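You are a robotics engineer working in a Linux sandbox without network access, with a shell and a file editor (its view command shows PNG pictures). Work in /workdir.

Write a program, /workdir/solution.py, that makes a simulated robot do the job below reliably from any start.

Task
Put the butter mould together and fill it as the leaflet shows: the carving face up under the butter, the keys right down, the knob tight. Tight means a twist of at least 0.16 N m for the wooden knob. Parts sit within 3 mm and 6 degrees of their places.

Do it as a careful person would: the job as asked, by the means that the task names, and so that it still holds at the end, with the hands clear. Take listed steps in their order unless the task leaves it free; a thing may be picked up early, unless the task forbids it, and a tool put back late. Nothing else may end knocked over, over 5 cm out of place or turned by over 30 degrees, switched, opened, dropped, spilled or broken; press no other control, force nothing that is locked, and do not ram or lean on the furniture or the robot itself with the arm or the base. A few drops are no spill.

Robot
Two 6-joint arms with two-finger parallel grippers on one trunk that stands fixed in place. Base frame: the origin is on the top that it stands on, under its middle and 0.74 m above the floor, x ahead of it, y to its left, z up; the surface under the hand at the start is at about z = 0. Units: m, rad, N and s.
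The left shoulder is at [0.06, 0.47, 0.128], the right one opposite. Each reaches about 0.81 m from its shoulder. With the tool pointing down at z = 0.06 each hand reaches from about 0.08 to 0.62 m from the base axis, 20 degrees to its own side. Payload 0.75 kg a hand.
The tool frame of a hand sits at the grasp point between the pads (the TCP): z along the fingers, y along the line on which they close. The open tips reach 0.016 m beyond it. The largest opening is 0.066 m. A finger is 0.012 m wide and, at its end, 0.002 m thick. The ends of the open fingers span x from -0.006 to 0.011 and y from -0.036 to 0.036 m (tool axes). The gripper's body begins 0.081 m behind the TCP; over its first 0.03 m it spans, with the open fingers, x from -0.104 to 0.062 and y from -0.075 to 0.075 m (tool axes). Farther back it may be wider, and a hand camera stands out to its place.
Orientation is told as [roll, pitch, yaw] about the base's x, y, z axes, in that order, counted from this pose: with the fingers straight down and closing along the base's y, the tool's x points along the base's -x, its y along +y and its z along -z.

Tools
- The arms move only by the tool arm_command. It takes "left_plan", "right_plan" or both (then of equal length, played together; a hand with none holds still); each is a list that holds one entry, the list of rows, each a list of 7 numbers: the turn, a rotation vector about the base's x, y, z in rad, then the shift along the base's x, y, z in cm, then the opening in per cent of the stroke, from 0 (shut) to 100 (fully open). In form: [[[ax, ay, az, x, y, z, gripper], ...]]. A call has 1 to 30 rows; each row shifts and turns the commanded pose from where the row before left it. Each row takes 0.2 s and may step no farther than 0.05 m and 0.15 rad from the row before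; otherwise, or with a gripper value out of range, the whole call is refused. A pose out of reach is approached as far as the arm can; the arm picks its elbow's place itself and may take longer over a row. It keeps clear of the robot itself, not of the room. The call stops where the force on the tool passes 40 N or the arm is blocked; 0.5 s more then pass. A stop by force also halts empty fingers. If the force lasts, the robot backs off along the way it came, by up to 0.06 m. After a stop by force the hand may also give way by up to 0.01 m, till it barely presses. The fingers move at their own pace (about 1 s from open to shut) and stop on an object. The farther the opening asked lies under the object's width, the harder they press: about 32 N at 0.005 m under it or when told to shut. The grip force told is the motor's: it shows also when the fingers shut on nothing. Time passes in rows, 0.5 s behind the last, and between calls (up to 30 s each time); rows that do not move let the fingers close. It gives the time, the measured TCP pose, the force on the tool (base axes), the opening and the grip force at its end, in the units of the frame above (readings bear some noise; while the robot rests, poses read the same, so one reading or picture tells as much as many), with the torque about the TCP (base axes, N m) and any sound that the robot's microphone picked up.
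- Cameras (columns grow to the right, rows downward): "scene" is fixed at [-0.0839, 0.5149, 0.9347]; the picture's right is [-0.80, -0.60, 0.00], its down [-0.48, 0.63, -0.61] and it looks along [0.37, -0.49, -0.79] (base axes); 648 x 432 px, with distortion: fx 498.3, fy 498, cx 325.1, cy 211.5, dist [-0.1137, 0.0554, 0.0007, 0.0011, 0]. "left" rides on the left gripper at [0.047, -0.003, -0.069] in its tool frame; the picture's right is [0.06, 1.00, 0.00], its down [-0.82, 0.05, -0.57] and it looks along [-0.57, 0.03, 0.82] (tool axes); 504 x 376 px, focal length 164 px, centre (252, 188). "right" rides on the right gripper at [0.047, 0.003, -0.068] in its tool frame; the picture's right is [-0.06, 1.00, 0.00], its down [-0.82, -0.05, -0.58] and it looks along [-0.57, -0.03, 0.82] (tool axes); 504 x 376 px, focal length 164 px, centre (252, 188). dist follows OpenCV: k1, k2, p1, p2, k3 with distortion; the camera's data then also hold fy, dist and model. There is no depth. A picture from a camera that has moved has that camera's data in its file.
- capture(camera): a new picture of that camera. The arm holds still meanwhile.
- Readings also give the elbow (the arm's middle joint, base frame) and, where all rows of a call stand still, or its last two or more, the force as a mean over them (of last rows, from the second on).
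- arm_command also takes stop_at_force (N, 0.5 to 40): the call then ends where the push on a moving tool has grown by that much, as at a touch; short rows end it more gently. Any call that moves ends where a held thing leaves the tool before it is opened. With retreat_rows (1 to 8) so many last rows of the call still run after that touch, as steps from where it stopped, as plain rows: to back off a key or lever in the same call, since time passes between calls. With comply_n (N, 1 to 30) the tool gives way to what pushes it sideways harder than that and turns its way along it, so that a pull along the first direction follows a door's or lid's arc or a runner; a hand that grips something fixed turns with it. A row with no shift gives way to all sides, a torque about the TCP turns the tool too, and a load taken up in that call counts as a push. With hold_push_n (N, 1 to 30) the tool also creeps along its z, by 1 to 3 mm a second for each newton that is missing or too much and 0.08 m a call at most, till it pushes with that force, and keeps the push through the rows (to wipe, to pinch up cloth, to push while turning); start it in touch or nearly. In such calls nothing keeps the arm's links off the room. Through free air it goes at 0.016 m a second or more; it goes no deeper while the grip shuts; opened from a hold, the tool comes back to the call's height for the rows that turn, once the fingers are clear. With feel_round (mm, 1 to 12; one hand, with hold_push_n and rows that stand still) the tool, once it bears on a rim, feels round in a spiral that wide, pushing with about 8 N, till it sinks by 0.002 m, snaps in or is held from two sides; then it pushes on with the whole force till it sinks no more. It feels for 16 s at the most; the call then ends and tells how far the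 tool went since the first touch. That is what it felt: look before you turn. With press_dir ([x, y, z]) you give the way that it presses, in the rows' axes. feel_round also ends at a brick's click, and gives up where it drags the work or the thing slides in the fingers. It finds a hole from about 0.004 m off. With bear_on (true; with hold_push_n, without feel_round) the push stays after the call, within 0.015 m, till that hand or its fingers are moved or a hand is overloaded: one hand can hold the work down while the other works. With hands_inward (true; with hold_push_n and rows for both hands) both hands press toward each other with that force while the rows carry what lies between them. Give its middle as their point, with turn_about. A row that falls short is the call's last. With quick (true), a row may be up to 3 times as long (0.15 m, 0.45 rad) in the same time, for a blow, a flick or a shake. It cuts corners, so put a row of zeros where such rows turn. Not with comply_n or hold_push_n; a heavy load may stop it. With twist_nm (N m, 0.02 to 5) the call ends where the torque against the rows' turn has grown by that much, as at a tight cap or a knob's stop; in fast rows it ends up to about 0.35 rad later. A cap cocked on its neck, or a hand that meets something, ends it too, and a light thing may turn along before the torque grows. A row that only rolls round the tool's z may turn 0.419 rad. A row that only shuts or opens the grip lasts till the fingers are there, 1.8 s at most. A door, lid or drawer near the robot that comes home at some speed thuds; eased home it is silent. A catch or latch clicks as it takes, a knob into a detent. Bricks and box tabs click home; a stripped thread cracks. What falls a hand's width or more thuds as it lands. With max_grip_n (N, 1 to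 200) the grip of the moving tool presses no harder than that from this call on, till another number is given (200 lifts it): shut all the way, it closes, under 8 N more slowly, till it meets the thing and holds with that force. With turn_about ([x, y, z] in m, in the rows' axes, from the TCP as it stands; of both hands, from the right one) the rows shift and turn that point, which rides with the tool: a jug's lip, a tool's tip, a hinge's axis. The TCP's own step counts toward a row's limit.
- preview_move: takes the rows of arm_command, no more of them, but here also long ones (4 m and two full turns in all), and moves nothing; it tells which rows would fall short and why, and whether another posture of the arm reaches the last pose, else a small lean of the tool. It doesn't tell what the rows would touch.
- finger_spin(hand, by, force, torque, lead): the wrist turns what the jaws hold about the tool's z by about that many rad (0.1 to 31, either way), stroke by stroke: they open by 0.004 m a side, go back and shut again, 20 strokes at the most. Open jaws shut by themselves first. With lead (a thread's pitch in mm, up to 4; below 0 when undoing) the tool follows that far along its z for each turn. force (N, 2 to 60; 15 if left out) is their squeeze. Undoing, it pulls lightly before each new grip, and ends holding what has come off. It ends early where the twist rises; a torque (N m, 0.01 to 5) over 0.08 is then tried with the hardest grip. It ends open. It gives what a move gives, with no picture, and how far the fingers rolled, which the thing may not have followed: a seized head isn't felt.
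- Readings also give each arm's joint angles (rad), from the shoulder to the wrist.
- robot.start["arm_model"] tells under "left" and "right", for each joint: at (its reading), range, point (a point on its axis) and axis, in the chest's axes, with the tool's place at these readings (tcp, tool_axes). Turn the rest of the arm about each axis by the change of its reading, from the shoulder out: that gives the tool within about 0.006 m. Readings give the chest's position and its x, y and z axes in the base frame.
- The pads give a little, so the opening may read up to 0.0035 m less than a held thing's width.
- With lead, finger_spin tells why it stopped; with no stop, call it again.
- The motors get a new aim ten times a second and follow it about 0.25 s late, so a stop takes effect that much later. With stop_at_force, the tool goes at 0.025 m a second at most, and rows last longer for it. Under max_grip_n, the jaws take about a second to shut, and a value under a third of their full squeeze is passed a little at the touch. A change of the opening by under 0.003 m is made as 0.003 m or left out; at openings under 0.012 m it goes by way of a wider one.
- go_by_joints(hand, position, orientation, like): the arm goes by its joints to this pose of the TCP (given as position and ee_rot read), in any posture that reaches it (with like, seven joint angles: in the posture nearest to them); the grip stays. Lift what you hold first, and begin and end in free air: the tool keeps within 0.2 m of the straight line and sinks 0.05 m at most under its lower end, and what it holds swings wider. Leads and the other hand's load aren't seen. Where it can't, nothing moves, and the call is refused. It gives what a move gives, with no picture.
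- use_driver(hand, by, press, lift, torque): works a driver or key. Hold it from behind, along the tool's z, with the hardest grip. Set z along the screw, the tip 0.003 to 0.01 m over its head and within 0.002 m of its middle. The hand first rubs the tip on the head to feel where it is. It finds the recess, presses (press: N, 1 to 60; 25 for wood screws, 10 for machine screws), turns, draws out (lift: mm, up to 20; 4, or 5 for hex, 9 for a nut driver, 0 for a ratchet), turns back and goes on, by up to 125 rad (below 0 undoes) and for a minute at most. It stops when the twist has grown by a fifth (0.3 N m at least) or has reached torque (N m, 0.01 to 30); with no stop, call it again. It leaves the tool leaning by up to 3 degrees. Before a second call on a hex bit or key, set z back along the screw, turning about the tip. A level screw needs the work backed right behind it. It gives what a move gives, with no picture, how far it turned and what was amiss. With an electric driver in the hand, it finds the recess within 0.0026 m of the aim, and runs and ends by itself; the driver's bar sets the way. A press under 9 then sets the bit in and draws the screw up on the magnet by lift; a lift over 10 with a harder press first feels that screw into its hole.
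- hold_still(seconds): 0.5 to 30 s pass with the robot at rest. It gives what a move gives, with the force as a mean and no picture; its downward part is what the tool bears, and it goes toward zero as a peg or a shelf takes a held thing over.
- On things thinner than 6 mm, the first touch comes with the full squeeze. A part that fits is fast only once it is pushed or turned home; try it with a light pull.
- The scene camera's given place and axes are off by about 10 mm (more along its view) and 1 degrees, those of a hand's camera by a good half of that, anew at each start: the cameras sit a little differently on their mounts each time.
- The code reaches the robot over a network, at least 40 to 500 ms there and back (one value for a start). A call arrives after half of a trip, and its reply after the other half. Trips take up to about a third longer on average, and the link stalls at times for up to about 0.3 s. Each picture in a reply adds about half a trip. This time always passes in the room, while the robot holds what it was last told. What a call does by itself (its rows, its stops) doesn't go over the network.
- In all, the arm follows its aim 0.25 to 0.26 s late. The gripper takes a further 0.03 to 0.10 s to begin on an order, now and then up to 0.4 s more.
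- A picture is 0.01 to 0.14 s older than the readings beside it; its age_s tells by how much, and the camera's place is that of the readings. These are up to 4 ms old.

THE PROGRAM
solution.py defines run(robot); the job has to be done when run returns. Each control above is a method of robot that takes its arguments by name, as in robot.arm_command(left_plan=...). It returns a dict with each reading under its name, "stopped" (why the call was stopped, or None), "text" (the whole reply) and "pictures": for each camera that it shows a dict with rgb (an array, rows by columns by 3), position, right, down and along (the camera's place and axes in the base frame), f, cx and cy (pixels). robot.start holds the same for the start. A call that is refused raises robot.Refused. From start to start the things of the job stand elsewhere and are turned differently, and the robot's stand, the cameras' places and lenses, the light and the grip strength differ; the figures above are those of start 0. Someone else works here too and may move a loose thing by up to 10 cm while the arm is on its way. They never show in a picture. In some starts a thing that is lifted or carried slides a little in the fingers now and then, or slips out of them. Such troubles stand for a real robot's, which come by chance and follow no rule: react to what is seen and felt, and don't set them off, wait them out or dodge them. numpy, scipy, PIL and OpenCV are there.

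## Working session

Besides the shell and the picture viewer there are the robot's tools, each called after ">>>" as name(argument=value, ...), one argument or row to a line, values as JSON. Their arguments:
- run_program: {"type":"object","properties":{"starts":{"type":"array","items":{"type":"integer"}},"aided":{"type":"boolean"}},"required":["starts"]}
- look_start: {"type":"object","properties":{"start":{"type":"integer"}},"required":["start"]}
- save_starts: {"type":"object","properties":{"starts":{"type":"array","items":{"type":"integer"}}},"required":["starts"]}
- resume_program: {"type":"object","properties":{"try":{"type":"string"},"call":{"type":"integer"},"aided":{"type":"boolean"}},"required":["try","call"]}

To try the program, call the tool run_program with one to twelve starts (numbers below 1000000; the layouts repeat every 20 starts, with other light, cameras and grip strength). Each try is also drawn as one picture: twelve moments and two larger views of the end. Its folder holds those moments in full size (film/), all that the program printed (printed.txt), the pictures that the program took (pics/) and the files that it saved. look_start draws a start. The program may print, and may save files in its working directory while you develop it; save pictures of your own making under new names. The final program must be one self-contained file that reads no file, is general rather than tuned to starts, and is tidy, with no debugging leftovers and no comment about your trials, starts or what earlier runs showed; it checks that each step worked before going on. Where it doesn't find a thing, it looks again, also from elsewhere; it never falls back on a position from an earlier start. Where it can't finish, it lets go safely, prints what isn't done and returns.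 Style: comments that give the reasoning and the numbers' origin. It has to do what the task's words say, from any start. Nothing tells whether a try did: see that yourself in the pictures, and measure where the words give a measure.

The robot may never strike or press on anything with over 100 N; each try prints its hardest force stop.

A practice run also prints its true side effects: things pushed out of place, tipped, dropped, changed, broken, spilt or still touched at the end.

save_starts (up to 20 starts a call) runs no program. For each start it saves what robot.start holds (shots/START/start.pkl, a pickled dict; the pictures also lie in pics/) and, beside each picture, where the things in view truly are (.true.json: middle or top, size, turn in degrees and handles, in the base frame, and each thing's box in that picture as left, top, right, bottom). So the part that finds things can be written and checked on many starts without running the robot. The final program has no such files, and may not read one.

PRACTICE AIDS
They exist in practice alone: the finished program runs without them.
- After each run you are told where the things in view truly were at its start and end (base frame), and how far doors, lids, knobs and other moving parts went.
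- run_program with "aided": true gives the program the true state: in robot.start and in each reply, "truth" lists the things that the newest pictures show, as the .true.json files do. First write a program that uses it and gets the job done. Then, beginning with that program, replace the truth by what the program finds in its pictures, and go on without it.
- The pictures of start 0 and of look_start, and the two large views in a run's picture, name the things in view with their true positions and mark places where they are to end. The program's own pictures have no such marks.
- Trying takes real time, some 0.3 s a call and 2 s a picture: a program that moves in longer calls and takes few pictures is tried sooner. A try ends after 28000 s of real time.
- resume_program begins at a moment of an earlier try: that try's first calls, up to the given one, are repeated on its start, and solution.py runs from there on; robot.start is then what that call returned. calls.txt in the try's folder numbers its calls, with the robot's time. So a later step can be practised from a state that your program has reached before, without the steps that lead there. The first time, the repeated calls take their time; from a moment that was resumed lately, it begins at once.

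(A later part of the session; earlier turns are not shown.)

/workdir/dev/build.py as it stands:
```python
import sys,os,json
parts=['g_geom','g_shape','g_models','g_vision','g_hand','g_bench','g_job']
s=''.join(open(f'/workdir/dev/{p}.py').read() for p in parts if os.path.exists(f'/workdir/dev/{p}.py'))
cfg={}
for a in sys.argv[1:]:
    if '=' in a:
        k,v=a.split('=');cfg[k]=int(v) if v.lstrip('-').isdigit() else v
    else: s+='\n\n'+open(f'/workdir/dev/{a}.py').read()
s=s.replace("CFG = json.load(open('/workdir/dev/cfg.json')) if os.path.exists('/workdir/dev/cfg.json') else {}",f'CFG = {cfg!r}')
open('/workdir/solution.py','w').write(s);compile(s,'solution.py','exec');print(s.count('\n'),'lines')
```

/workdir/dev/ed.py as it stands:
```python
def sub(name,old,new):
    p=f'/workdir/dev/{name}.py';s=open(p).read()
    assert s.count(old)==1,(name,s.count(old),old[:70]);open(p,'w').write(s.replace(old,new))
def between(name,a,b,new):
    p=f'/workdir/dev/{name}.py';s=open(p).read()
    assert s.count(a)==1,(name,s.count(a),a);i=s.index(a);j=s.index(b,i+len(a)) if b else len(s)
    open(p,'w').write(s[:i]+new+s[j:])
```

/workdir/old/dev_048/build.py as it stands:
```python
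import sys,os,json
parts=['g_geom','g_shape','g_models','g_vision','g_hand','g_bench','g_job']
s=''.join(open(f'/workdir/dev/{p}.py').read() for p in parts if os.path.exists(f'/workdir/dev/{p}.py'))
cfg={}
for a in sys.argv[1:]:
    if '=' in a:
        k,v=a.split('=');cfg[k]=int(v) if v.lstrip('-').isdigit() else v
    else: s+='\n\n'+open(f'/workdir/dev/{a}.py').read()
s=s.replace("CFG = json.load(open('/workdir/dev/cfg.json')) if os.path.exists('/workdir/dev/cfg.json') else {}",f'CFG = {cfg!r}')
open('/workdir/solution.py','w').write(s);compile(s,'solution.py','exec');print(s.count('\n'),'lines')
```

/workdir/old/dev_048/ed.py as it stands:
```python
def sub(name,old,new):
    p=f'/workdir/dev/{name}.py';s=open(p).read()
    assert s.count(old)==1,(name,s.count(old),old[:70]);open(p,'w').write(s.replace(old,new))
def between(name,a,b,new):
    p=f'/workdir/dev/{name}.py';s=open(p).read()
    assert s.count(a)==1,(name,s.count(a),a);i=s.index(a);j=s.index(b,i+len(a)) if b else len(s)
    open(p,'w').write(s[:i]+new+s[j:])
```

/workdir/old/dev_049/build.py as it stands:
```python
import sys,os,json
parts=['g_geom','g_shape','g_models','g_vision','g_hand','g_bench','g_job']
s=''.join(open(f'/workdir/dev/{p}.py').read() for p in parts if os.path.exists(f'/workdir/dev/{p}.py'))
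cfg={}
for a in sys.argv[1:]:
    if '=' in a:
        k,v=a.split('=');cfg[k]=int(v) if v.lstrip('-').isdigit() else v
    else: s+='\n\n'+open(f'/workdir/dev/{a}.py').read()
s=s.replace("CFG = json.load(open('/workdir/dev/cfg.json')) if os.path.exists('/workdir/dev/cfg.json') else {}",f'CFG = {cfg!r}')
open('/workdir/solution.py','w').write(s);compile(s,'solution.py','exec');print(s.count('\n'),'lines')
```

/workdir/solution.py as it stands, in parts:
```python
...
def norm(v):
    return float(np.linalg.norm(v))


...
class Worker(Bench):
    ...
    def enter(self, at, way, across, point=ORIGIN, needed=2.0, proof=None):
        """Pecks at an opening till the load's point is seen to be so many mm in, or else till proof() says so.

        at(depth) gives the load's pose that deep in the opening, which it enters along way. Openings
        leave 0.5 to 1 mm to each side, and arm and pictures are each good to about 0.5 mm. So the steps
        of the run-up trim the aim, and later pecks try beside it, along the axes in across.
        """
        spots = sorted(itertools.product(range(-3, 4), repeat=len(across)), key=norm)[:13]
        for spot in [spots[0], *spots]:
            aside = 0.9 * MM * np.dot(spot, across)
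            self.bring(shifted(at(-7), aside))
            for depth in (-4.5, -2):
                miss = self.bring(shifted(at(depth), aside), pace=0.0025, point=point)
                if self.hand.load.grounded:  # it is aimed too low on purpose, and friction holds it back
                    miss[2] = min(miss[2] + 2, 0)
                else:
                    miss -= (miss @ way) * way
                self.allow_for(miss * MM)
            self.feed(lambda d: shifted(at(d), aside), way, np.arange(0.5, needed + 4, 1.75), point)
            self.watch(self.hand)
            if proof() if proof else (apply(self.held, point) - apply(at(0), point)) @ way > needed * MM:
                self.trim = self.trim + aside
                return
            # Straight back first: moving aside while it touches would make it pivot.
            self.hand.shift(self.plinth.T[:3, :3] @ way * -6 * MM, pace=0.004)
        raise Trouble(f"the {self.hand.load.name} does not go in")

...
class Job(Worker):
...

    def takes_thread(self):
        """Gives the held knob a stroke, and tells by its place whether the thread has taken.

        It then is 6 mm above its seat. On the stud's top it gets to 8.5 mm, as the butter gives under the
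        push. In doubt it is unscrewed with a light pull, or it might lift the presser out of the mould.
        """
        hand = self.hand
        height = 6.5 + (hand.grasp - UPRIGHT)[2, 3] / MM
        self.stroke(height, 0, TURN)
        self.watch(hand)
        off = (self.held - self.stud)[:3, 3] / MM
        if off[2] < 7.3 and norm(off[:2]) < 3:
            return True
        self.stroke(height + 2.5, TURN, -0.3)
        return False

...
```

```bash
cd /workdir; for r in 058_start176 058_start159 058_start166 055_start140 055_start149; do echo == $r; python3 dev/lk.py $r $(grep "===== .* knob" runs/$r/log.txt | head -1 | sed 's/.*===== \([0-9]*\).*/\1/') | grep -B12 -m1 "thread False" | sed 's/tips.*| now/now/; s/q2.*//; s/\[(.*//' | grep -v " b \[" | cut -c1-130; done
```

```text
== 058_start176
566 true wooden [334 61 130] 88 1;
566 look#162 0.77 | 0.68 now [-0.4 -2.5 91.2] [-0.5 -0.5 -2.4]
568 move l off [-0.9 -2.8 3.4] [-0.6 0 0.2] 
569 true walnut [285 4 67] 90 2; presser [338 62 91] -90 0; wooden [333 59 130] 151 1;
569 look#163 0.72 | 0.68 now [-3 -4 89.2] [-1.6 0.2 59.6]
571 move l off [2 -1.3 0.4] [-0.2 -0.1 -0.1] 
573 true wooden [337 60 139] 106 1;
573 look#164 0.72 | 0.67 now [2.3 -3.4 99.9] [0.7 1 14.8]
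573 STUD [-0.9 0] is [-2 -1]
573 thread False [3.2 -3.4 17.9] 
== 058_start159
867 true wooden [331 -76 128] -147 1;
867 look#207 0.81 | 0.73 now [-0.7 -2.2 88.9] [0.1 0.1 -65.2]
869 move r off [-2.3 0.3 1.2] [0.5 -0.1 0] 
870 true wooden [329 -77 128] -84 1;
870 look#208 0.76 | 0.68 now [-1.6 -2.1 89.3] [0.5 0.7 -3.3]
872 move r off [-1.4 0.2 0.7] [0 0 -0.1] 
874 true presser [329 -76 94] -88 0; wooden [330 -79 137] -129 1;
874 look#209 0.80 | 0.73 now [-1.1 -4.8 97.4] [-0.5 0 -48.2]
874 STUD [-1.8 -1.3] is [-2 -3]
874 thread False [0.7 -3.4 15.4] 
== 058_start166
570 true wooden [332 15 128] 92 0;
570 look#163 0.78 | 0.64 now [-1.9 0 89.6] [-0.5 0 -0.8]
572 move l off [0.6 -0.2 3.7] [-0.5 -0.4 0.7] 
573 true presser [332 16 96] 90 1; wooden [332 17 129] 155 1;
573 look#164 0.77 | 0.68 now [-1.6 1 90.6] [-0.8 -0.1 62.3]
575 move l off [1.3 -0.9 -1.9] [0 -0.2 0] 
577 true wooden [331 17 137] 110 0;
577 look#165 0.81 | 0.68 now [-3.3 1.2 97.9] [-0.6 -0.2 16.6]
577 STUD [-1.2 1.4] is [-2 1]
577 thread False [-2.1 -0.2 15.9] 
== 055_start140
568 move r off [-1.1 0.2 1.3] [0.1 0.1 0.5] 
569 true wooden [336 -86 127] -95 0;
569 look#161 0.76 | 0.61 now [0.3 0.1 89.4] [0.3 0.3 -3.3]
569 REJ in [-0.8 1 7.4] knob 6.5 presser 0.3
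571 move r off [0 1.3 2.5] [0.2 -0.1 0.1] 
572 true wooden [337 -85 131] -140 0;
572 look#162 0.78 | 0.70 now [1.4 -0.5 92.9] [0.3 0.6 -48.4]
572 REJ back [0.3 0.5 10.9] knob 10.5 presser 0.3
573 move r off [0.1 1.2 1.2] [0.1 -0.1 0] 
574 true wooden [337 -84 138] -140 0;
574 look#163 0.83 | 0.69 now [1.8 0.5 99.4] [0.6 0.6 -48.4]
574 REJ up [0.7 1.5 17.4] knob 17.5 presser 0.3
574 thread False [0.7 1.5 17.4] 
== 055_start149
701 look#199 0.76 | 0.74 now [0 -0.3 88.3] [0.6 0 -67.2]
703 move r off [0.1 1.7 -0.1] [0.3 0.2 0.2] 
704 true presser [335 -85 94] -93 0; wooden [335 -85 127] 52 0;
704 look#200 0.70 | 0.71 now [0.3 -0.2 87.9] [0 0.5 -4.8]
704 REJ in [-0.1 0.1 5.9] knob 6.5 presser 0.3
706 move r off [0.3 0.3 -0.4] [-0.1 0 -0.2] 
707 true wooden [335 -85 129] 7 0;
707 look#201 0.74 | 0.70 now [-0.8 -0.9 90.5] [-0.1 0 -50.3]
707 REJ back [-1.2 -0.7 8.4] knob 8.5 presser 0.3
708 move r off [0.1 -0.3 -4.3] [-0.2 0.1 0.1] 
709 look#202 0.78 | 0.74 now [-1.8 -1.9 92.3] [-0.4 -0.2 -50.3]
709 REJ up [-2.2 -1.6 10.3] knob 10.5 presser 0.3
709 thread False [-2.2 -1.6 10.3] Exception ignored on flushing sys.stdout:
BrokenPipeError: [Errno 32] Broken pipe
```

```bash
cd /workdir; python3 - <<'E'
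exec(open('/workdir/dev/ed.py').read())
sub('g_job','''or else till proof() says so.''','''or else till proof(tries) says so.''')
sub('g_job','''        for spot in [spots[0], *spots]:
''','''        for tries, spot in enumerate([spots[0], *spots]):
''')
sub('g_job','''            if proof() if proof else''','''            if proof(tries) if proof else''')
sub('g_job','''    def takes_thread(self):''','''    def takes_thread(self, tries):''')
sub('g_job','''        push. In doubt it is unscrewed with a light pull, or it might lift the presser out of the mould.
''','''        push. In doubt it is unscrewed with a light pull, or it might lift the presser out of the mould.
        The pictures may read 1.5 mm too high, and each try drags the butter, so later tries are judged milder.
''')
sub('g_job','''        if off[2] < 7.3 and norm(off[:2]) < 3:''','''        if off[2] < min(7.3 + 0.3 * tries, 7.9) and norm(off[:2]) < 3:''')
E
grep -n "takes_thread" dev/*.py | cut -c1-160; python3 dev/build.py; diff old/final_056.py solution.py; awk 'length>120' solution.py | wc -l; python3 -c "import ast;ast.parse(open('solution.py').read())"; python3 -m pyflakes solution.py 2>&1 | head
```

```text
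dev/g_job.py:613:            self.enter(lambda depth: self.on_stud(11.3 - depth), -Z, [X, Y], needed=2.5, proof=self.takes_thread)
dev/g_job.py:656:    def takes_thread(self, tries):
dev/x_dev.py:87:    wrap_method(Job, 'takes_thread', _thread)
dev/x_exp.py:6:    note('forced', self.takes_thread()); self.stud = s
dev/x_flat.py:28:_tt = Job.takes_thread
dev/x_flat.py:40:Job.takes_thread = _tt2
2063 lines
1585c1585
<         """Pecks at an opening till the load's point is seen to be so many mm in, or else till proof() says so.
---
>         """Pecks at an opening till the load's point is seen to be so many mm in, or else till proof(tries) says so.
1592c1592
<         for spot in [spots[0], *spots]:
---
>         for tries, spot in enumerate([spots[0], *spots]):
1604c1604
<             if proof() if proof else (apply(self.held, point) - apply(at(0), point)) @ way > needed * MM:
---
>             if proof(tries) if proof else (apply(self.held, point) - apply(at(0), point)) @ way > needed * MM:
1774a1775,1776
>         # Held back by friction, the arm gives way round its shoulder, 0.7 mm farther than it reads.
>         drift = side * hand.sign * Y
1781c1783
<             return place(*tips[lead][:2] / MM, height, yaw) @ pose(-6 * MM * way - mortises[lead])
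---
>             return place(*(tips[lead] / MM - 0.7 * drift)[:2], height, yaw) @ pose(-6 * MM * way - mortises[lead])
1785,1786c1787,1788
<         self.enter(lambda depth: facing(0, (depth, depth - 8)), way, [Y], mortises[0])
<         self.enter(lambda depth: facing(1, (7.5 + depth / 3, depth)), way, [Y], mortises[1])
---
>         self.enter(lambda depth: facing(0, (depth, depth - 8)), way, [drift], mortises[0])
>         self.enter(lambda depth: facing(1, (7.5 + depth / 3, depth)), way, [drift], mortises[1])
1906c1908
<     def find_stud(self, seat):
---
>     def find_stud(self, views):
1910,1911c1912,1913
<         fit(self.views, [boss], {boss: spread([1, 1, 0.3], 0.1)}, 3, hiding)
<         if accord(self.views, [boss], hiding) < 0.4:
---
>         fit(views, [boss], {boss: spread([1, 1, 0.3], 0.1)}, 3, hiding)
>         if accord(views, [boss], hiding) < 0.4:
1914c1916
<         return shifted(seat, self.on_plinth(boss)[:3, 3] * [1, 1, 0])
---
>         self.stud = shifted(self.stud, (self.on_plinth(boss) - self.stud)[:3, 3] * [1, 1, 0])
1943,1944c1945,1946
<         start = pose(yaw=yaw_of(above) + TURN / 2 - hand.sign * q[5])
<         self.stud = self.find_stud(seat) @ start
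---
>         self.stud = seat @ pose(yaw=yaw_of(above) + TURN / 2 - hand.sign * q[5])
>         self.find_stud(self.views)
1952,1953c1954
<             self.views.append(self.watch(hand))
<             self.stud = self.find_stud(seat) @ start
---
>             self.find_stud([*self.views, self.watch(hand)])
1999c2000
<     def takes_thread(self):
---
>     def takes_thread(self, tries):
2003a2005
>         The pictures may read 1.5 mm too high, and each try drags the butter, so later tries are judged milder.
2010c2012
<         if off[2] < 7.3 and norm(off[:2]) < 3:
---
>         if off[2] < min(7.3 + 0.3 * tries, 7.9) and norm(off[:2]) < 3:
2012a2015,2016
>         self.bring(self.on_stud(16, -0.3))
>         self.find_stud([self.watch(hand)])  # the strokes may have dragged the presser aside
0
python3.13: No module named pyflakes
```

```bash
cd /workdir; python3 - <<'E'
exec(open('/workdir/dev/ed.py').read())
sub('g_job','''The pictures may read 1.5 mm too high, and each try drags the butter, so later tries are judged milder.''','''The pictures may read 1.5 mm too high, and each try drags the butter, so the limit eases from try to try.''')
E
python3 dev/build.py; awk 'length>120' solution.py | wc -l; mkdir -p old/dev_059; cp dev/g_*.py old/dev_059/; cp solution.py old/final_059.py
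```

```text
2063 lines
0
```

>>> run_program(
  starts=[190,191,192,193,194,195,196,197,198,199],
)

```text
start 190: the program ran to its end; ended at 1244 s after 686 calls; force stops 0; side effects: none; picture: runs/059_start190/film.png
truly, at the start (base frame, m): mould plinth middle [0.335, 0.015, 0.011], turned -90.0 degrees; end board middle [0.302, 0.25, 0.045], turned -90.0 degrees; side board middle [0.262, 0.38, 0.041], turned -90.0 degrees; end board middle [0.158, 0.163, 0.035], turned -95.0 degrees; side board middle [0.347, 0.38, 0.041], turned -90.0 degrees; walnut key middle [0.251, -0.155, 0.046], turned -90.0 degrees; walnut key middle [0.25, -0.215, 0.046], turned -90.0 degrees; walnut key middle [0.25, -0.275, 0.046], turned -90.0 degrees; walnut key middle [0.25, -0.335, 0.046], turned -90.0 degrees; carved block middle [0.464, 0.271, 0.016], turned 88.0 degrees; butter block middle [0.383, -0.176, 0.029], turned -4.0 degrees; presser plate middle [0.386, -0.377, 0.032], turned 14.0 degrees; wooden knob middle [0.472, -0.26, 0.027], turned -90.0 degrees; butter board middle [0.362, -0.28, 0.016], turned -90.0 degrees; mould board middle [0.362, 0.31, 0.011], turned -90.0 degrees; butter mould leaflet middle [0.635, 0.015, 0.133], turned -90.0 degrees
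truly, at the end (base frame, m): mould plinth middle [0.334, 0.016, 0.011], turned -90.0 degrees; end board middle [0.334, -0.043, 0.049], turned -91.0 degrees; side board middle [0.369, 0.016, 0.053], turned -91.0 degrees; end board middle [0.335, 0.075, 0.049], turned -91.0 degrees; side board middle [0.299, 0.017, 0.053], turned -91.0 degrees; walnut key middle [0.386, 0.075, 0.066], turned -91.0 degrees; walnut key middle [0.285, 0.076, 0.066], turned 89.0 degrees; walnut key middle [0.384, -0.043, 0.066], turned -91.0 degrees; walnut key middle [0.283, -0.042, 0.066], turned 89.0 degrees; presser plate middle [0.334, 0.017, 0.094], turned 88.0 degrees; wooden knob middle [0.334, 0.017, 0.121], turned 100.0 degrees; mould board middle [0.362, 0.31, 0.011], turned -90.0 degrees; butter board middle [0.362, -0.28, 0.016], turned -90.0 degrees
The mould is together and filled, and the knob is tight.

start 191: the program ran to its end; ended at 1285 s after 697 calls; force stops 0; side effects: none; picture: runs/059_start191/film.png
truly, at the start (base frame, m): mould plinth middle [0.335, 0.065, 0.011], turned -90.0 degrees; end board middle [0.302, 0.3, 0.045], turned -90.0 degrees; side board middle [0.262, 0.43, 0.041], turned -90.0 degrees; end board middle [0.283, 0.239, 0.045], turned -95.0 degrees; side board middle [0.347, 0.43, 0.041], turned -90.0 degrees; walnut key middle [0.251, -0.105, 0.046], turned -90.0 degrees; walnut key middle [0.25, -0.165, 0.046], turned -90.0 degrees; walnut key middle [0.25, -0.225, 0.046], turned -90.0 degrees; walnut key middle [0.25, -0.285, 0.046], turned -90.0 degrees; carved block middle [0.468, 0.296, 0.016], turned 112.0 degrees; butter block middle [0.466, -0.123, 0.029], turned 59.0 degrees; presser plate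 middle [0.453, -0.348, 0.032], turned 13.0 degrees; wooden knob middle [0.472, -0.21, 0.027], turned -90.0 degrees; butter board middle [0.362, -0.23, 0.016], turned -90.0 degrees; mould board middle [0.362, 0.36, 0.011], turned -90.0 degrees; butter mould leaflet middle [0.635, 0.065, 0.133], turned -90.0 degrees
truly, at the end (base frame, m): mould plinth middle [0.334, 0.066, 0.011], turned -91.0 degrees; end board middle [0.334, 0.007, 0.049], turned -91.0 degrees; side board middle [0.369, 0.065, 0.053], turned -91.0 degrees; end board middle [0.335, 0.125, 0.049], turned -91.0 degrees; side board middle [0.3, 0.067, 0.053], turned -91.0 degrees; walnut key middle [0.384, 0.006, 0.066], turned -91.0 degrees; walnut key middle [0.283, 0.008, 0.066], turned 89.0 degrees; walnut key middle [0.386, 0.124, 0.066], turned -91.0 degrees; walnut key middle [0.285, 0.126, 0.066], turned 89.0 degrees; butter block middle [0.336, 0.066, 0.053], turned 90.0 degrees; presser plate middle [0.335, 0.066, 0.094], turned 88.0 degrees; wooden knob middle [0.335, 0.066, 0.121], turned -160.0 degrees; mould board middle [0.362, 0.36, 0.011], turned -90.0 degrees; butter board middle [0.362, -0.23, 0.016], turned -90.0 degrees
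Trouble: the carved block is not where it was.
The mould is together and filled, and the knob is tight.

start 192: the program ran to its end; ended at 1478 s after 690 calls; force stops 0; side effects: none; picture: runs/059_start192/film.png
truly, at the start (base frame, m): mould plinth middle [0.335, 0.015, 0.011], turned -90.0 degrees; end board middle [0.302, 0.25, 0.045], turned -90.0 degrees; side board middle [0.262, 0.38, 0.041], turned -90.0 degrees; end board middle [0.302, 0.18, 0.045], turned -90.0 degrees; side board middle [0.347, 0.38, 0.041], turned -90.0 degrees; walnut key middle [0.251, -0.155, 0.046], turned -90.0 degrees; walnut key middle [0.25, -0.215, 0.046], turned -90.0 degrees; walnut key middle [0.25, -0.275, 0.046], turned -90.0 degrees; walnut key middle [0.25, -0.335, 0.046], turned -90.0 degrees; carved block middle [0.468, 0.261, 0.016], turned 127.0 degrees; butter block middle [0.404, -0.15, 0.029], turned 176.0 degrees; presser plate middle [0.346, -0.379, 0.032], turned -77.0 degrees; wooden knob middle [0.438, -0.272, 0.027], turned -167.0 degrees; mould board middle [0.362, 0.31, 0.011], turned -90.0 degrees; butter board middle [0.362, -0.28, 0.016], turned -90.0 degrees; butter mould leaflet middle [0.635, 0.015, 0.133], turned -90.0 degrees
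truly, at the end (base frame, m): mould plinth middle [0.335, 0.016, 0.011], turned -90.0 degrees; end board middle [0.335, -0.043, 0.049], turned -91.0 degrees; side board middle [0.37, 0.016, 0.053], turned -91.0 degrees; end board middle [0.336, 0.075, 0.049], turned -91.0 degrees; side board middle [0.301, 0.017, 0.053], turned -91.0 degrees; walnut key middle [0.387, 0.075, 0.066], turned -91.0 degrees; walnut key middle [0.286, 0.076, 0.066], turned 89.0 degrees; walnut key middle [0.385, -0.043, 0.066], turned -91.0 degrees; walnut key middle [0.284, -0.042, 0.066], turned 89.0 degrees; presser plate middle [0.336, 0.017, 0.094], turned -92.0 degrees; wooden knob middle [0.336, 0.017, 0.121], turned 16.0 degrees; mould board middle [0.362, 0.31, 0.011], turned -90.0 degrees; butter board middle [0.362, -0.28, 0.016], turned -90.0 degrees
Trouble: the butter is not in its seat.
Trouble: there is no way to take the butter.
The mould is together and filled, and the knob is tight.

start 193: the program ran to its end; ended at 1413 s after 750 calls; force stops 0; side effects: none; picture: runs/059_start193/film.png
truly, at the start (base frame, m): mould plinth middle [0.335, 0.015, 0.011], turned -90.0 degrees; end board middle [0.302, 0.25, 0.045], turned -90.0 degrees; side board middle [0.262, 0.38, 0.041], turned -90.0 degrees; end board middle [0.162, 0.149, 0.035], turned -73.0 degrees; side board middle [0.347, 0.38, 0.041], turned -90.0 degrees; walnut key middle [0.251, -0.155, 0.046], turned -90.0 degrees; walnut key middle [0.25, -0.215, 0.046], turned -90.0 degrees; walnut key middle [0.25, -0.275, 0.046], turned -90.0 degrees; walnut key middle [0.25, -0.335, 0.046], turned -90.0 degrees; carved block middle [0.481, 0.289, 0.016], turned 110.0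 degrees; butter block middle [0.343, -0.184, 0.029], turned 176.0 degrees; presser plate middle [0.37, -0.377, 0.032], turned 83.0 degrees; wooden knob middle [0.472, -0.26, 0.027], turned -90.0 degrees; butter board middle [0.362, -0.28, 0.016], turned -90.0 degrees; mould board middle [0.362, 0.31, 0.011], turned -90.0 degrees; butter mould leaflet middle [0.637, 0.004, 0.133], turned -90.0 degrees
truly, at the end (base frame, m): mould plinth middle [0.334, 0.014, 0.011], turned -90.0 degrees; end board middle [0.334, -0.046, 0.049], turned -90.0 degrees; side board middle [0.369, 0.013, 0.053], turned -91.0 degrees; end board middle [0.335, 0.072, 0.049], turned -91.0 degrees; side board middle [0.3, 0.014, 0.053], turned -91.0 degrees; walnut key middle [0.386, 0.072, 0.066], turned -91.0 degrees; walnut key middle [0.285, 0.073, 0.066], turned 89.0 degrees; walnut key middle [0.384, -0.046, 0.066], turned -91.0 degrees; walnut key middle [0.283, -0.045, 0.066], turned 89.0 degrees; presser plate middle [0.335, 0.014, 0.094], turned 88.0 degrees; wooden knob middle [0.335, 0.014, 0.121], turned 95.0 degrees; mould board middle [0.362, 0.31, 0.011], turned -90.0 degrees; butter board middle [0.362, -0.28, 0.016], turned -90.0 degrees
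Trouble: the side board does not go in.
The mould is together and filled, and the knob is tight.

start 194: the program ran to its end; ended at 1382 s after 698 calls; force stops 0; side effects: none; picture: runs/059_start194/film.png
truly, at the start (base frame, m): mould plinth middle [0.335, -0.085, 0.011], turned -90.0 degrees; end board middle [0.302, 0.15, 0.045], turned -90.0 degrees; side board middle [0.262, 0.28, 0.041], turned -90.0 degrees; end board middle [0.213, 0.063, 0.045], turned -86.0 degrees; side board middle [0.347, 0.28, 0.041], turned -90.0 degrees; walnut key middle [0.251, -0.255, 0.046], turned -90.0 degrees; walnut key middle [0.25, -0.315, 0.046], turned -90.0 degrees; walnut key middle [0.25, -0.375, 0.046], turned -90.0 degrees; walnut key middle [0.25, -0.435, 0.046], turned -90.0 degrees; carved block middle [0.452, 0.179, 0.016], turned -149.0 degrees; butter block middle [0.386, -0.299, 0.029], turned 28.0 degrees; presser plate middle [0.467, -0.463, 0.032], turned -109.0 degrees; wooden knob middle [0.472, -0.36, 0.027], turned -90.0 degrees; butter board middle [0.362, -0.38, 0.016], turned -90.0 degrees; mould board middle [0.362, 0.21, 0.011], turned -90.0 degrees; butter mould leaflet middle [0.635, -0.085, 0.133], turned -90.0 degrees
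truly, at the end (base frame, m): mould plinth middle [0.336, -0.086, 0.011], turned -90.0 degrees; end board middle [0.336, -0.145, 0.049], turned -91.0 degrees; side board middle [0.371, -0.086, 0.053], turned -90.0 degrees; end board middle [0.336, -0.027, 0.049], turned -90.0 degrees; side board middle [0.301, -0.086, 0.053], turned -90.0 degrees; walnut key middle [0.386, -0.027, 0.066], turned -90.0 degrees; walnut key middle [0.286, -0.027, 0.066], turned 90.0 degrees; walnut key middle [0.386, -0.145, 0.066], turned -90.0 degrees; walnut key middle [0.285, -0.144, 0.066], turned 90.0 degrees; carved block middle [0.336, -0.086, 0.028], turned -90.0 degrees; butter block middle [0.336, -0.086, 0.053], turned 89.0 degrees; presser plate middle [0.335, -0.086, 0.094], turned -91.0 degrees; wooden knob middle [0.335, -0.086, 0.121], turned -148.0 degrees; butter board middle [0.361, -0.38, 0.016], turned -90.0 degrees; mould board middle [0.362, 0.21, 0.011], turned -90.0 degrees
The mould is together and filled, and the knob is tight.

start 195: the program ran to its end; ended at 1210 s after 681 calls; force stops 0; side effects: none; picture: runs/059_start195/film.png
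truly, at the start (base frame, m): mould plinth middle [0.335, 0.065, 0.011], turned -90.0 degrees; end board middle [0.302, 0.3, 0.045], turned -90.0 degrees; side board middle [0.262, 0.43, 0.041], turned -90.0 degrees; end board middle [0.302, 0.23, 0.045], turned -90.0 degrees; side board middle [0.347, 0.43, 0.041], turned -90.0 degrees; walnut key middle [0.251, -0.105, 0.046], turned -90.0 degrees; walnut key middle [0.25, -0.165, 0.046], turned -90.0 degrees; walnut key middle [0.25, -0.225, 0.046], turned -90.0 degrees; walnut key middle [0.25, -0.285, 0.046], turned -90.0 degrees; carved block middle [0.499, 0.428, 0.016], turned -57.0 degrees; butter block middle [0.393, -0.087, 0.029], turned 180.0 degrees; presser plate middle [0.328, -0.394, 0.032], turned -164.0 degrees; wooden knob middle [0.442, -0.22, 0.027], turned -108.0 degrees; butter board middle [0.362, -0.23, 0.016], turned -90.0 degrees; mould board middle [0.362, 0.36, 0.011], turned -90.0 degrees; butter mould leaflet middle [0.638, 0.077, 0.133], turned -90.0 degrees
truly, at the end (base frame, m): mould plinth middle [0.335, 0.064, 0.011], turned -90.0 degrees; end board middle [0.335, 0.004, 0.049], turned -90.0 degrees; side board middle [0.37, 0.063, 0.053], turned -91.0 degrees; end board middle [0.336, 0.123, 0.049], turned -90.0 degrees; side board middle [0.301, 0.063, 0.053], turned -90.0 degrees; walnut key middle [0.285, 0.122, 0.066], turned 90.0 degrees; walnut key middle [0.385, 0.004, 0.066], turned -90.0 degrees; walnut key middle [0.386, 0.122, 0.066], turned -91.0 degrees; walnut key middle [0.285, 0.004, 0.066], turned 90.0 degrees; presser plate middle [0.335, 0.062, 0.094], turned -91.0 degrees; wooden knob middle [0.335, 0.062, 0.121], turned 82.0 degrees; mould board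 middle [0.362, 0.36, 0.011], turned -90.0 degrees; butter board middle [0.362, -0.23, 0.016], turned -90.0 degrees
The mould is together and filled, and the knob is tight.

start 196: the program ran to its end; ended at 1546 s after 699 calls; force stops 0; side effects: none; picture: runs/059_start196/film.png
truly, at the start (base frame, m): mould plinth middle [0.335, 0.065, 0.011], turned -90.0 degrees; end board middle [0.302, 0.3, 0.045], turned -90.0 degrees; side board middle [0.262, 0.43, 0.041], turned -90.0 degrees; end board middle [0.302, 0.23, 0.045], turned -90.0 degrees; side board middle [0.347, 0.43, 0.041], turned -90.0 degrees; walnut key middle [0.251, -0.105, 0.046], turned -90.0 degrees; walnut key middle [0.25, -0.165, 0.046], turned -90.0 degrees; walnut key middle [0.25, -0.225, 0.046], turned -90.0 degrees; walnut key middle [0.25, -0.285, 0.046], turned -90.0 degrees; carved block middle [0.486, 0.485, 0.016], turned -4.0 degrees; butter block middle [0.355, -0.134, 0.029], turned 77.0 degrees; presser plate middle [0.404, -0.332, 0.032], turned 173.0 degrees; wooden knob middle [0.472, -0.21, 0.027], turned -90.0 degrees; mould board middle [0.362, 0.36, 0.011], turned -90.0 degrees; butter board middle [0.362, -0.23, 0.016], turned -90.0 degrees; butter mould leaflet middle [0.635, 0.065, 0.133], turned -90.0 degrees
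truly, at the end (base frame, m): mould plinth middle [0.335, 0.067, 0.011], turned -90.0 degrees; end board middle [0.334, 0.008, 0.049], turned -91.0 degrees; side board middle [0.37, 0.067, 0.053], turned -91.0 degrees; end board middle [0.335, 0.126, 0.049], turned -91.0 degrees; side board middle [0.3, 0.068, 0.053], turned -91.0 degrees; walnut key middle [0.285, 0.126, 0.066], turned 89.0 degrees; walnut key middle [0.385, 0.008, 0.066], turned -91.0 degrees; walnut key middle [0.386, 0.125, 0.066], turned -91.0 degrees; walnut key middle [0.284, 0.009, 0.066], turned 89.0 degrees; presser plate middle [0.335, 0.067, 0.094], turned -92.0 degrees; wooden knob middle [0.335, 0.067, 0.121], turned 98.0 degrees; mould board middle [0.362, 0.36, 0.011], turned -90.0 degrees; butter board middle [0.362, -0.23, 0.016], turned -90.0 degrees
The mould is together and filled, and the knob is tight.

start 197: the program ran to its end; ended at 1565 s after 759 calls; force stops 0; side effects: none; picture: runs/059_start197/film.png
truly, at the start (base frame, m): mould plinth middle [0.335, 0.015, 0.011], turned -90.0 degrees; end board middle [0.305, 0.304, 0.045], turned -3.0 degrees; side board middle [0.262, 0.38, 0.041], turned -90.0 degrees; end board middle [0.178, 0.141, 0.035], turned 161.0 degrees; side board middle [0.347, 0.38, 0.041], turned -90.0 degrees; walnut key middle [0.251, -0.155, 0.046], turned -90.0 degrees; walnut key middle [0.25, -0.215, 0.046], turned -90.0 degrees; walnut key middle [0.25, -0.275, 0.046], turned -90.0 degrees; walnut key middle [0.25, -0.335, 0.046], turned -90.0 degrees; carved block middle [0.419, 0.388, 0.016], turned -10.0 degrees; butter block middle [0.411, -0.189, 0.029], turned 180.0 degrees; presser plate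 middle [0.358, -0.409, 0.032], turned -10.0 degrees; wooden knob middle [0.472, -0.26, 0.027], turned -90.0 degrees; mould board middle [0.362, 0.31, 0.011], turned -90.0 degrees; butter board middle [0.362, -0.28, 0.016], turned -90.0 degrees; butter mould leaflet middle [0.635, 0.015, 0.133], turned -90.0 degrees
truly, at the end (base frame, m): mould plinth middle [0.335, 0.015, 0.011], turned -90.0 degrees; end board middle [0.335, -0.045, 0.049], turned 89.0 degrees; side board middle [0.369, 0.014, 0.053], turned -90.0 degrees; end board middle [0.335, 0.073, 0.049], turned -91.0 degrees; side board middle [0.301, 0.014, 0.053], turned -91.0 degrees; walnut key middle [0.386, 0.073, 0.066], turned -91.0 degrees; walnut key middle [0.285, 0.074, 0.066], turned 89.0 degrees; walnut key middle [0.385, -0.045, 0.066], turned -90.0 degrees; walnut key middle [0.284, -0.044, 0.066], turned 89.0 degrees; presser plate middle [0.335, 0.014, 0.094], turned 88.0 degrees; wooden knob middle [0.335, 0.014, 0.121], turned -34.0 degrees; mould board middle [0.361, 0.31, 0.011], turned -90.0 degrees; butter board middle [0.362, -0.28, 0.016], turned -90.0 degrees
Trouble: the left arm was stopped in row 5 (left hand): the held thing left the tool; the commanded pose is now the measured one.
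Trouble: the left arm was stopped in row 6 (left hand): the held thing left the tool; the commanded pose is now the measured one.
Trouble: the carved block is not where it was.
Trouble: the right arm was stopped in row 6 (right hand): the held thing left the tool; the commanded pose is now the measured one.
The mould is together and filled, and the knob is tight.

start 198: the program ran to its end; ended at 1446 s after 714 calls; force stops 0; side effects: none; picture: runs/059_start198/film.png
truly, at the start (base frame, m): mould plinth middle [0.335, 0.015, 0.011], turned -90.0 degrees; end board middle [0.302, 0.25, 0.045], turned -90.0 degrees; side board middle [0.262, 0.38, 0.041], turned -90.0 degrees; end board middle [0.302, 0.18, 0.045], turned -90.0 degrees; side board middle [0.347, 0.38, 0.041], turned -90.0 degrees; walnut key middle [0.251, -0.155, 0.046], turned -90.0 degrees; walnut key middle [0.25, -0.215, 0.046], turned -90.0 degrees; walnut key middle [0.25, -0.275, 0.046], turned -90.0 degrees; walnut key middle [0.25, -0.335, 0.046], turned -90.0 degrees; carved block middle [0.49, 0.342, 0.016], turned 102.0 degrees; butter block middle [0.425, -0.164, 0.029], turned -2.0 degrees; presser plate middle [0.401, -0.341, 0.032], turned -94.0 degrees; wooden knob middle [0.472, -0.26, 0.027], turned -90.0 degrees; butter board middle [0.362, -0.28, 0.016], turned -90.0 degrees; mould board middle [0.362, 0.31, 0.011], turned -90.0 degrees; butter mould leaflet middle [0.635, 0.015, 0.133], turned -90.0 degrees
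truly, at the end (base frame, m): mould plinth middle [0.338, 0.01, 0.011], turned -89.0 degrees; end board middle [0.338, -0.049, 0.049], turned -90.0 degrees; side board middle [0.372, 0.009, 0.053], turned -90.0 degrees; end board middle [0.337, 0.069, 0.049], turned -90.0 degrees; side board middle [0.303, 0.009, 0.053], turned -90.0 degrees; walnut key middle [0.388, 0.069, 0.066], turned -90.0 degrees; walnut key middle [0.287, 0.068, 0.066], turned 90.0 degrees; walnut key middle [0.388, -0.049, 0.066], turned -90.0 degrees; walnut key middle [0.288, -0.05, 0.066], turned 90.0 degrees; presser plate middle [0.337, 0.009, 0.094], turned -91.0 degrees; wooden knob middle [0.337, 0.009, 0.121], turned 98.0 degrees; mould board middle [0.362, 0.31, 0.011], turned -90.0 degrees; butter board middle [0.362, -0.28, 0.016], turned -90.0 degrees
The mould is together and filled, and the knob is tight.

start 199: the program ran to its end; ended at 1272 s after 720 calls; force stops 0; side effects: none; picture: runs/059_start199/film.png
truly, at the start (base frame, m): mould plinth middle [0.335, -0.085, 0.011], turned -90.0 degrees; end board middle [0.302, 0.15, 0.045], turned -90.0 degrees; side board middle [0.262, 0.28, 0.041], turned -90.0 degrees; end board middle [0.297, 0.376, 0.045], turned -175.0 degrees; side board middle [0.347, 0.28, 0.041], turned -90.0 degrees; walnut key middle [0.25, -0.255, 0.046], turned -90.0 degrees; walnut key middle [0.25, -0.315, 0.046], turned -90.0 degrees; walnut key middle [0.25, -0.375, 0.046], turned -90.0 degrees; walnut key middle [0.25, -0.435, 0.046], turned -90.0 degrees; carved block middle [0.505, 0.196, 0.016], turned 136.0 degrees; butter block middle [0.365, -0.295, 0.029], turned -90.0 degrees; presser plate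 middle [0.508, -0.456, 0.032], turned -131.0 degrees; wooden knob middle [0.472, -0.36, 0.027], turned -90.0 degrees; mould board middle [0.362, 0.21, 0.011], turned -90.0 degrees; butter board middle [0.362, -0.38, 0.016], turned -90.0 degrees; butter mould leaflet middle [0.635, -0.085, 0.133], turned -90.0 degrees
truly, at the end (base frame, m): mould plinth middle [0.335, -0.085, 0.011], turned -90.0 degrees; end board middle [0.335, -0.025, 0.049], turned -91.0 degrees; side board middle [0.369, -0.085, 0.053], turned -91.0 degrees; end board middle [0.334, -0.144, 0.049], turned 89.0 degrees; side board middle [0.301, -0.084, 0.053], turned -91.0 degrees; walnut key middle [0.386, -0.026, 0.066], turned -91.0 degrees; walnut key middle [0.285, -0.025, 0.066], turned 89.0 degrees; walnut key middle [0.385, -0.144, 0.066], turned -91.0 degrees; walnut key middle [0.284, -0.143, 0.066], turned 89.0 degrees; carved block middle [0.334, -0.084, 0.028], turned 89.0 degrees; butter block middle [0.334, -0.085, 0.053], turned -91.0 degrees; presser plate middle [0.335, -0.085, 0.094], turned -92.0 degrees; wooden knob middle [0.335, -0.085, 0.121], turned -150.0 degrees; butter board middle [0.362, -0.38, 0.016], turned -90.0 degrees; mould board middle [0.361, 0.21, 0.011], turned -90.0 degrees
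Trouble: the left arm was stopped in row 8 (left hand): the held thing left the tool; the commanded pose is now the measured one.
The mould is together and filled, and the knob is tight.
```

```bash
cd /workdir; cmp solution.py old/final_059.py && echo same; cat dev/vb.py; python3 dev/vb.py 059; ls runs/059_start192; ls runs/059_start192/pics | wc -l; cat runs/059_start192/printed.txt
```

```text
same
import sys,glob,json,numpy as np
from PIL import Image,ImageDraw
# per try: the last look from above at the bare block, at the butter, and at the finished mould
rows=[]
for d in sorted(glob.glob(f'/workdir/runs/{sys.argv[1]}_*')):
    fs=sorted([f for f in glob.glob(d+'/pics/*.png') if 'scene' not in f],key=lambda f:int(f.split('/')[-1].split('_')[0]))
    J=[json.load(open(f[:-3]+'json')) for f in fs];end=np.array(J[-1]['position'])
    top=[f for f,j in zip(fs,J) if np.linalg.norm(np.array(j['position'])-end)<0.05 and j['right'][1]>0.97]
    def yellow(f):
        a=np.asarray(Image.open(f).convert('RGB')).astype(float)[108:135,225:280];return np.median(a[...,1]/(a[...,0]+1))*np.median(a[...,1])
    y=np.array([yellow(f) for f in top]);k=np.flatnonzero(y>0.85*y.max())
    rows.append((d[-3:],[top[max(k[0]-1,0)],top[k[-1]],top[-1]]))
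W,H=250,170;im=Image.new('RGB',(W*6,H*5))
for i,(s,fs) in enumerate(rows):
    for j,f in enumerate(fs):
        p=Image.open(f).convert('RGB').crop((162,62,342,184)).resize((W,H),Image.BICUBIC).point(lambda v:255*(v/255)**0.75);ImageDraw.Draw(p).text((4,4),s+' '+f.split('/')[-1],fill=(0,255,255))
        im.paste(p,((i%2*3+j)*W,i//2*H))
im.save('/workdir/pics/a.png')
calls.txt
film
film.png
pics
printed.txt
solution.py
368
Trouble: the butter is not in its seat.
Trouble: there is no way to take the butter.
The mould is together and filled, and the knob is tight.
```

View /workdir/runs/059_start192/film.png

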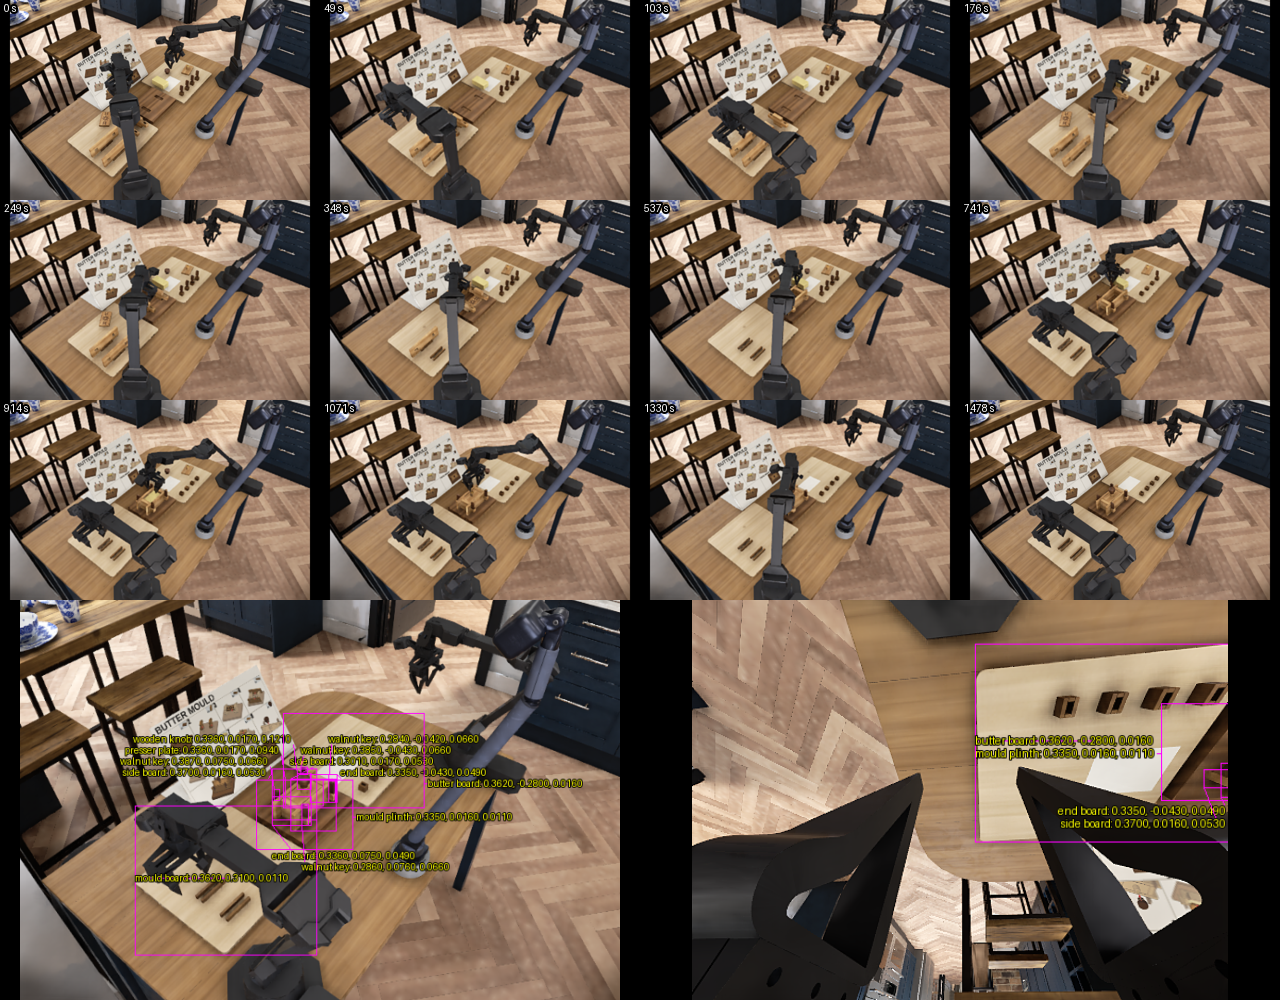

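View /workdir/pics/a.png

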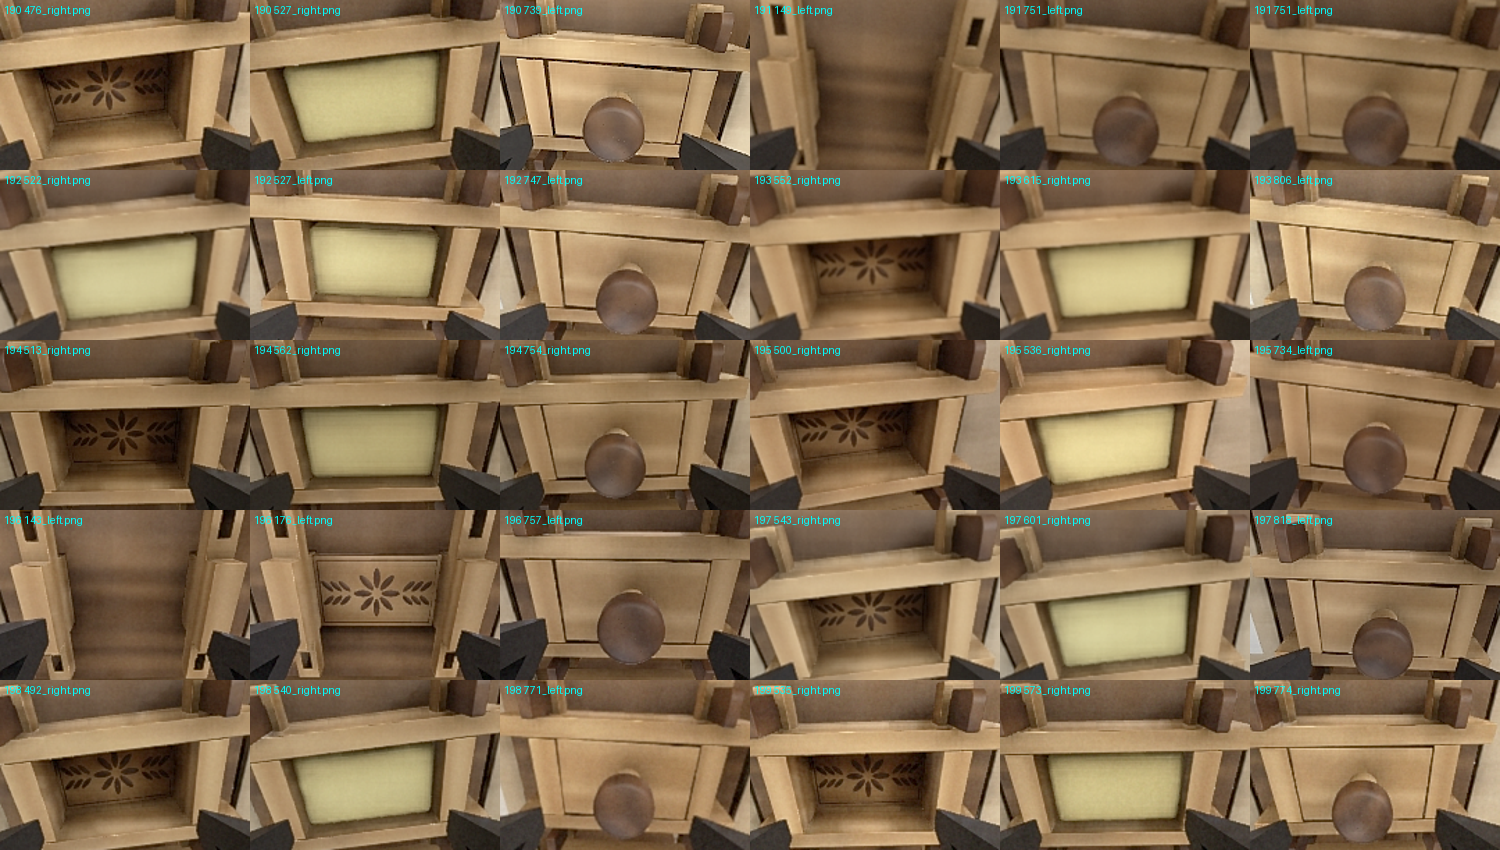

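```bash
cd /workdir; awk '{print substr($0,1,110)}' runs/059_start192/calls.txt | sed -n '440,530p' | tr -s ' ' | cut -c1-60 | paste - - - | cut -c1-170; ls runs/059_start192/pics/*.png | sed 's/.*\///' | sed -n '118,160p' | tr '\n' ' '
```

```text
440 867.3 s capture	441 869.9 s arm_command	442 872.1 s arm_command
443 874.6 s arm_command	444 874.9 s capture	445 881.5 s arm_command
446 881.9 s capture	447 885.1 s arm_command	448 885.4 s capture
449 887.6 s arm_command	450 889.0 s arm_command	451 890.5 s arm_command
452 892.2 s arm_command	453 893.7 s arm_command	454 895.1 s arm_command
455 896.5 s arm_command	456 896.9 s capture	457 901.0 s arm_command
458 901.3 s capture	459 903.8 s arm_command	460 905.2 s arm_command
461 906.7 s arm_command	462 907.0 s capture	463 909.7 s arm_command
464 911.7 s arm_command	465 913.9 s arm_command	466 914.3 s capture
467 920.7 s arm_command	468 921.0 s capture	469 924.1 s arm_command
470 925.1 s go_by_joints	471 927.0 s arm_command	472 927.3 s capture
473 936.9 s arm_command	474 937.9 s go_by_joints	475 943.6 s arm_command
476 949.1 s arm_command	477 949.4 s capture	478 955.3 s arm_command
479 955.6 s capture	480 963.1 s arm_command	481 966.5 s arm_command
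482 966.9 s capture	483 973.8 s arm_command	484 974.1 s capture
485 980.2 s arm_command	486 980.5 s capture	487 988.0 s arm_command
488 991.4 s arm_command	489 991.8 s capture	490 997.9 s arm_command
491 998.2 s capture	492 1004.4 s arm_command	493 1005.4 s go_by_joints
494 1012.1 s arm_command	495 1012.4 s capture	496 1015.1 s arm_command
497 1015.4 s capture	498 1018.0 s arm_command	499 1019.7 s arm_command
500 1022.1 s arm_command	501 1022.5 s capture	502 1029.1 s arm_command
503 1029.4 s capture	504 1032.2 s arm_command	505 1032.5 s capture
506 1035.4 s arm_command	507 1035.8 s capture	508 1038.0 s arm_command
509 1039.7 s arm_command	510 1041.3 s arm_command	511 1043.0 s arm_command
512 1044.4 s arm_command	513 1046.1 s arm_command	514 1047.7 s arm_command
515 1048.0 s capture	516 1052.8 s arm_command	517 1053.1 s capture
518 1055.8 s arm_command	519 1057.4 s arm_command	520 1057.8 s capture
521 1060.6 s arm_command	522 1062.1 s arm_command	523 1064.3 s arm_command
524 1064.7 s capture	525 1071.1 s arm_command	526 1071.5 s capture
527 1077.3 s arm_command	528 1077.7 s capture	529 1084.8 s arm_command
530 1085.8 s arm_command		
441_right.png 444_right.png 449_right.png 452_right.png 454_right.png 456_right.png 465_right.png 476_right.png 480_right.png 482_right.png 486_right.png 488_right.png 493_right.png 495_right.png 497_right.png 505_right.png 507_right.png 511_right.png 516_right.png 518_right.png 522_right.png 527_left.png 529_left.png 533_left.png 535_left.png 537_left.png 540_left.png 542_left.png 546_right.png 549_right.png 553_right.png 555_right.png 557_right.png 559_right.png 567_right.png 569_right.png 572_right.png 576_right.png 579_right.png 581_right.png 584_right.png 587_right.png 591_right.png 
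```

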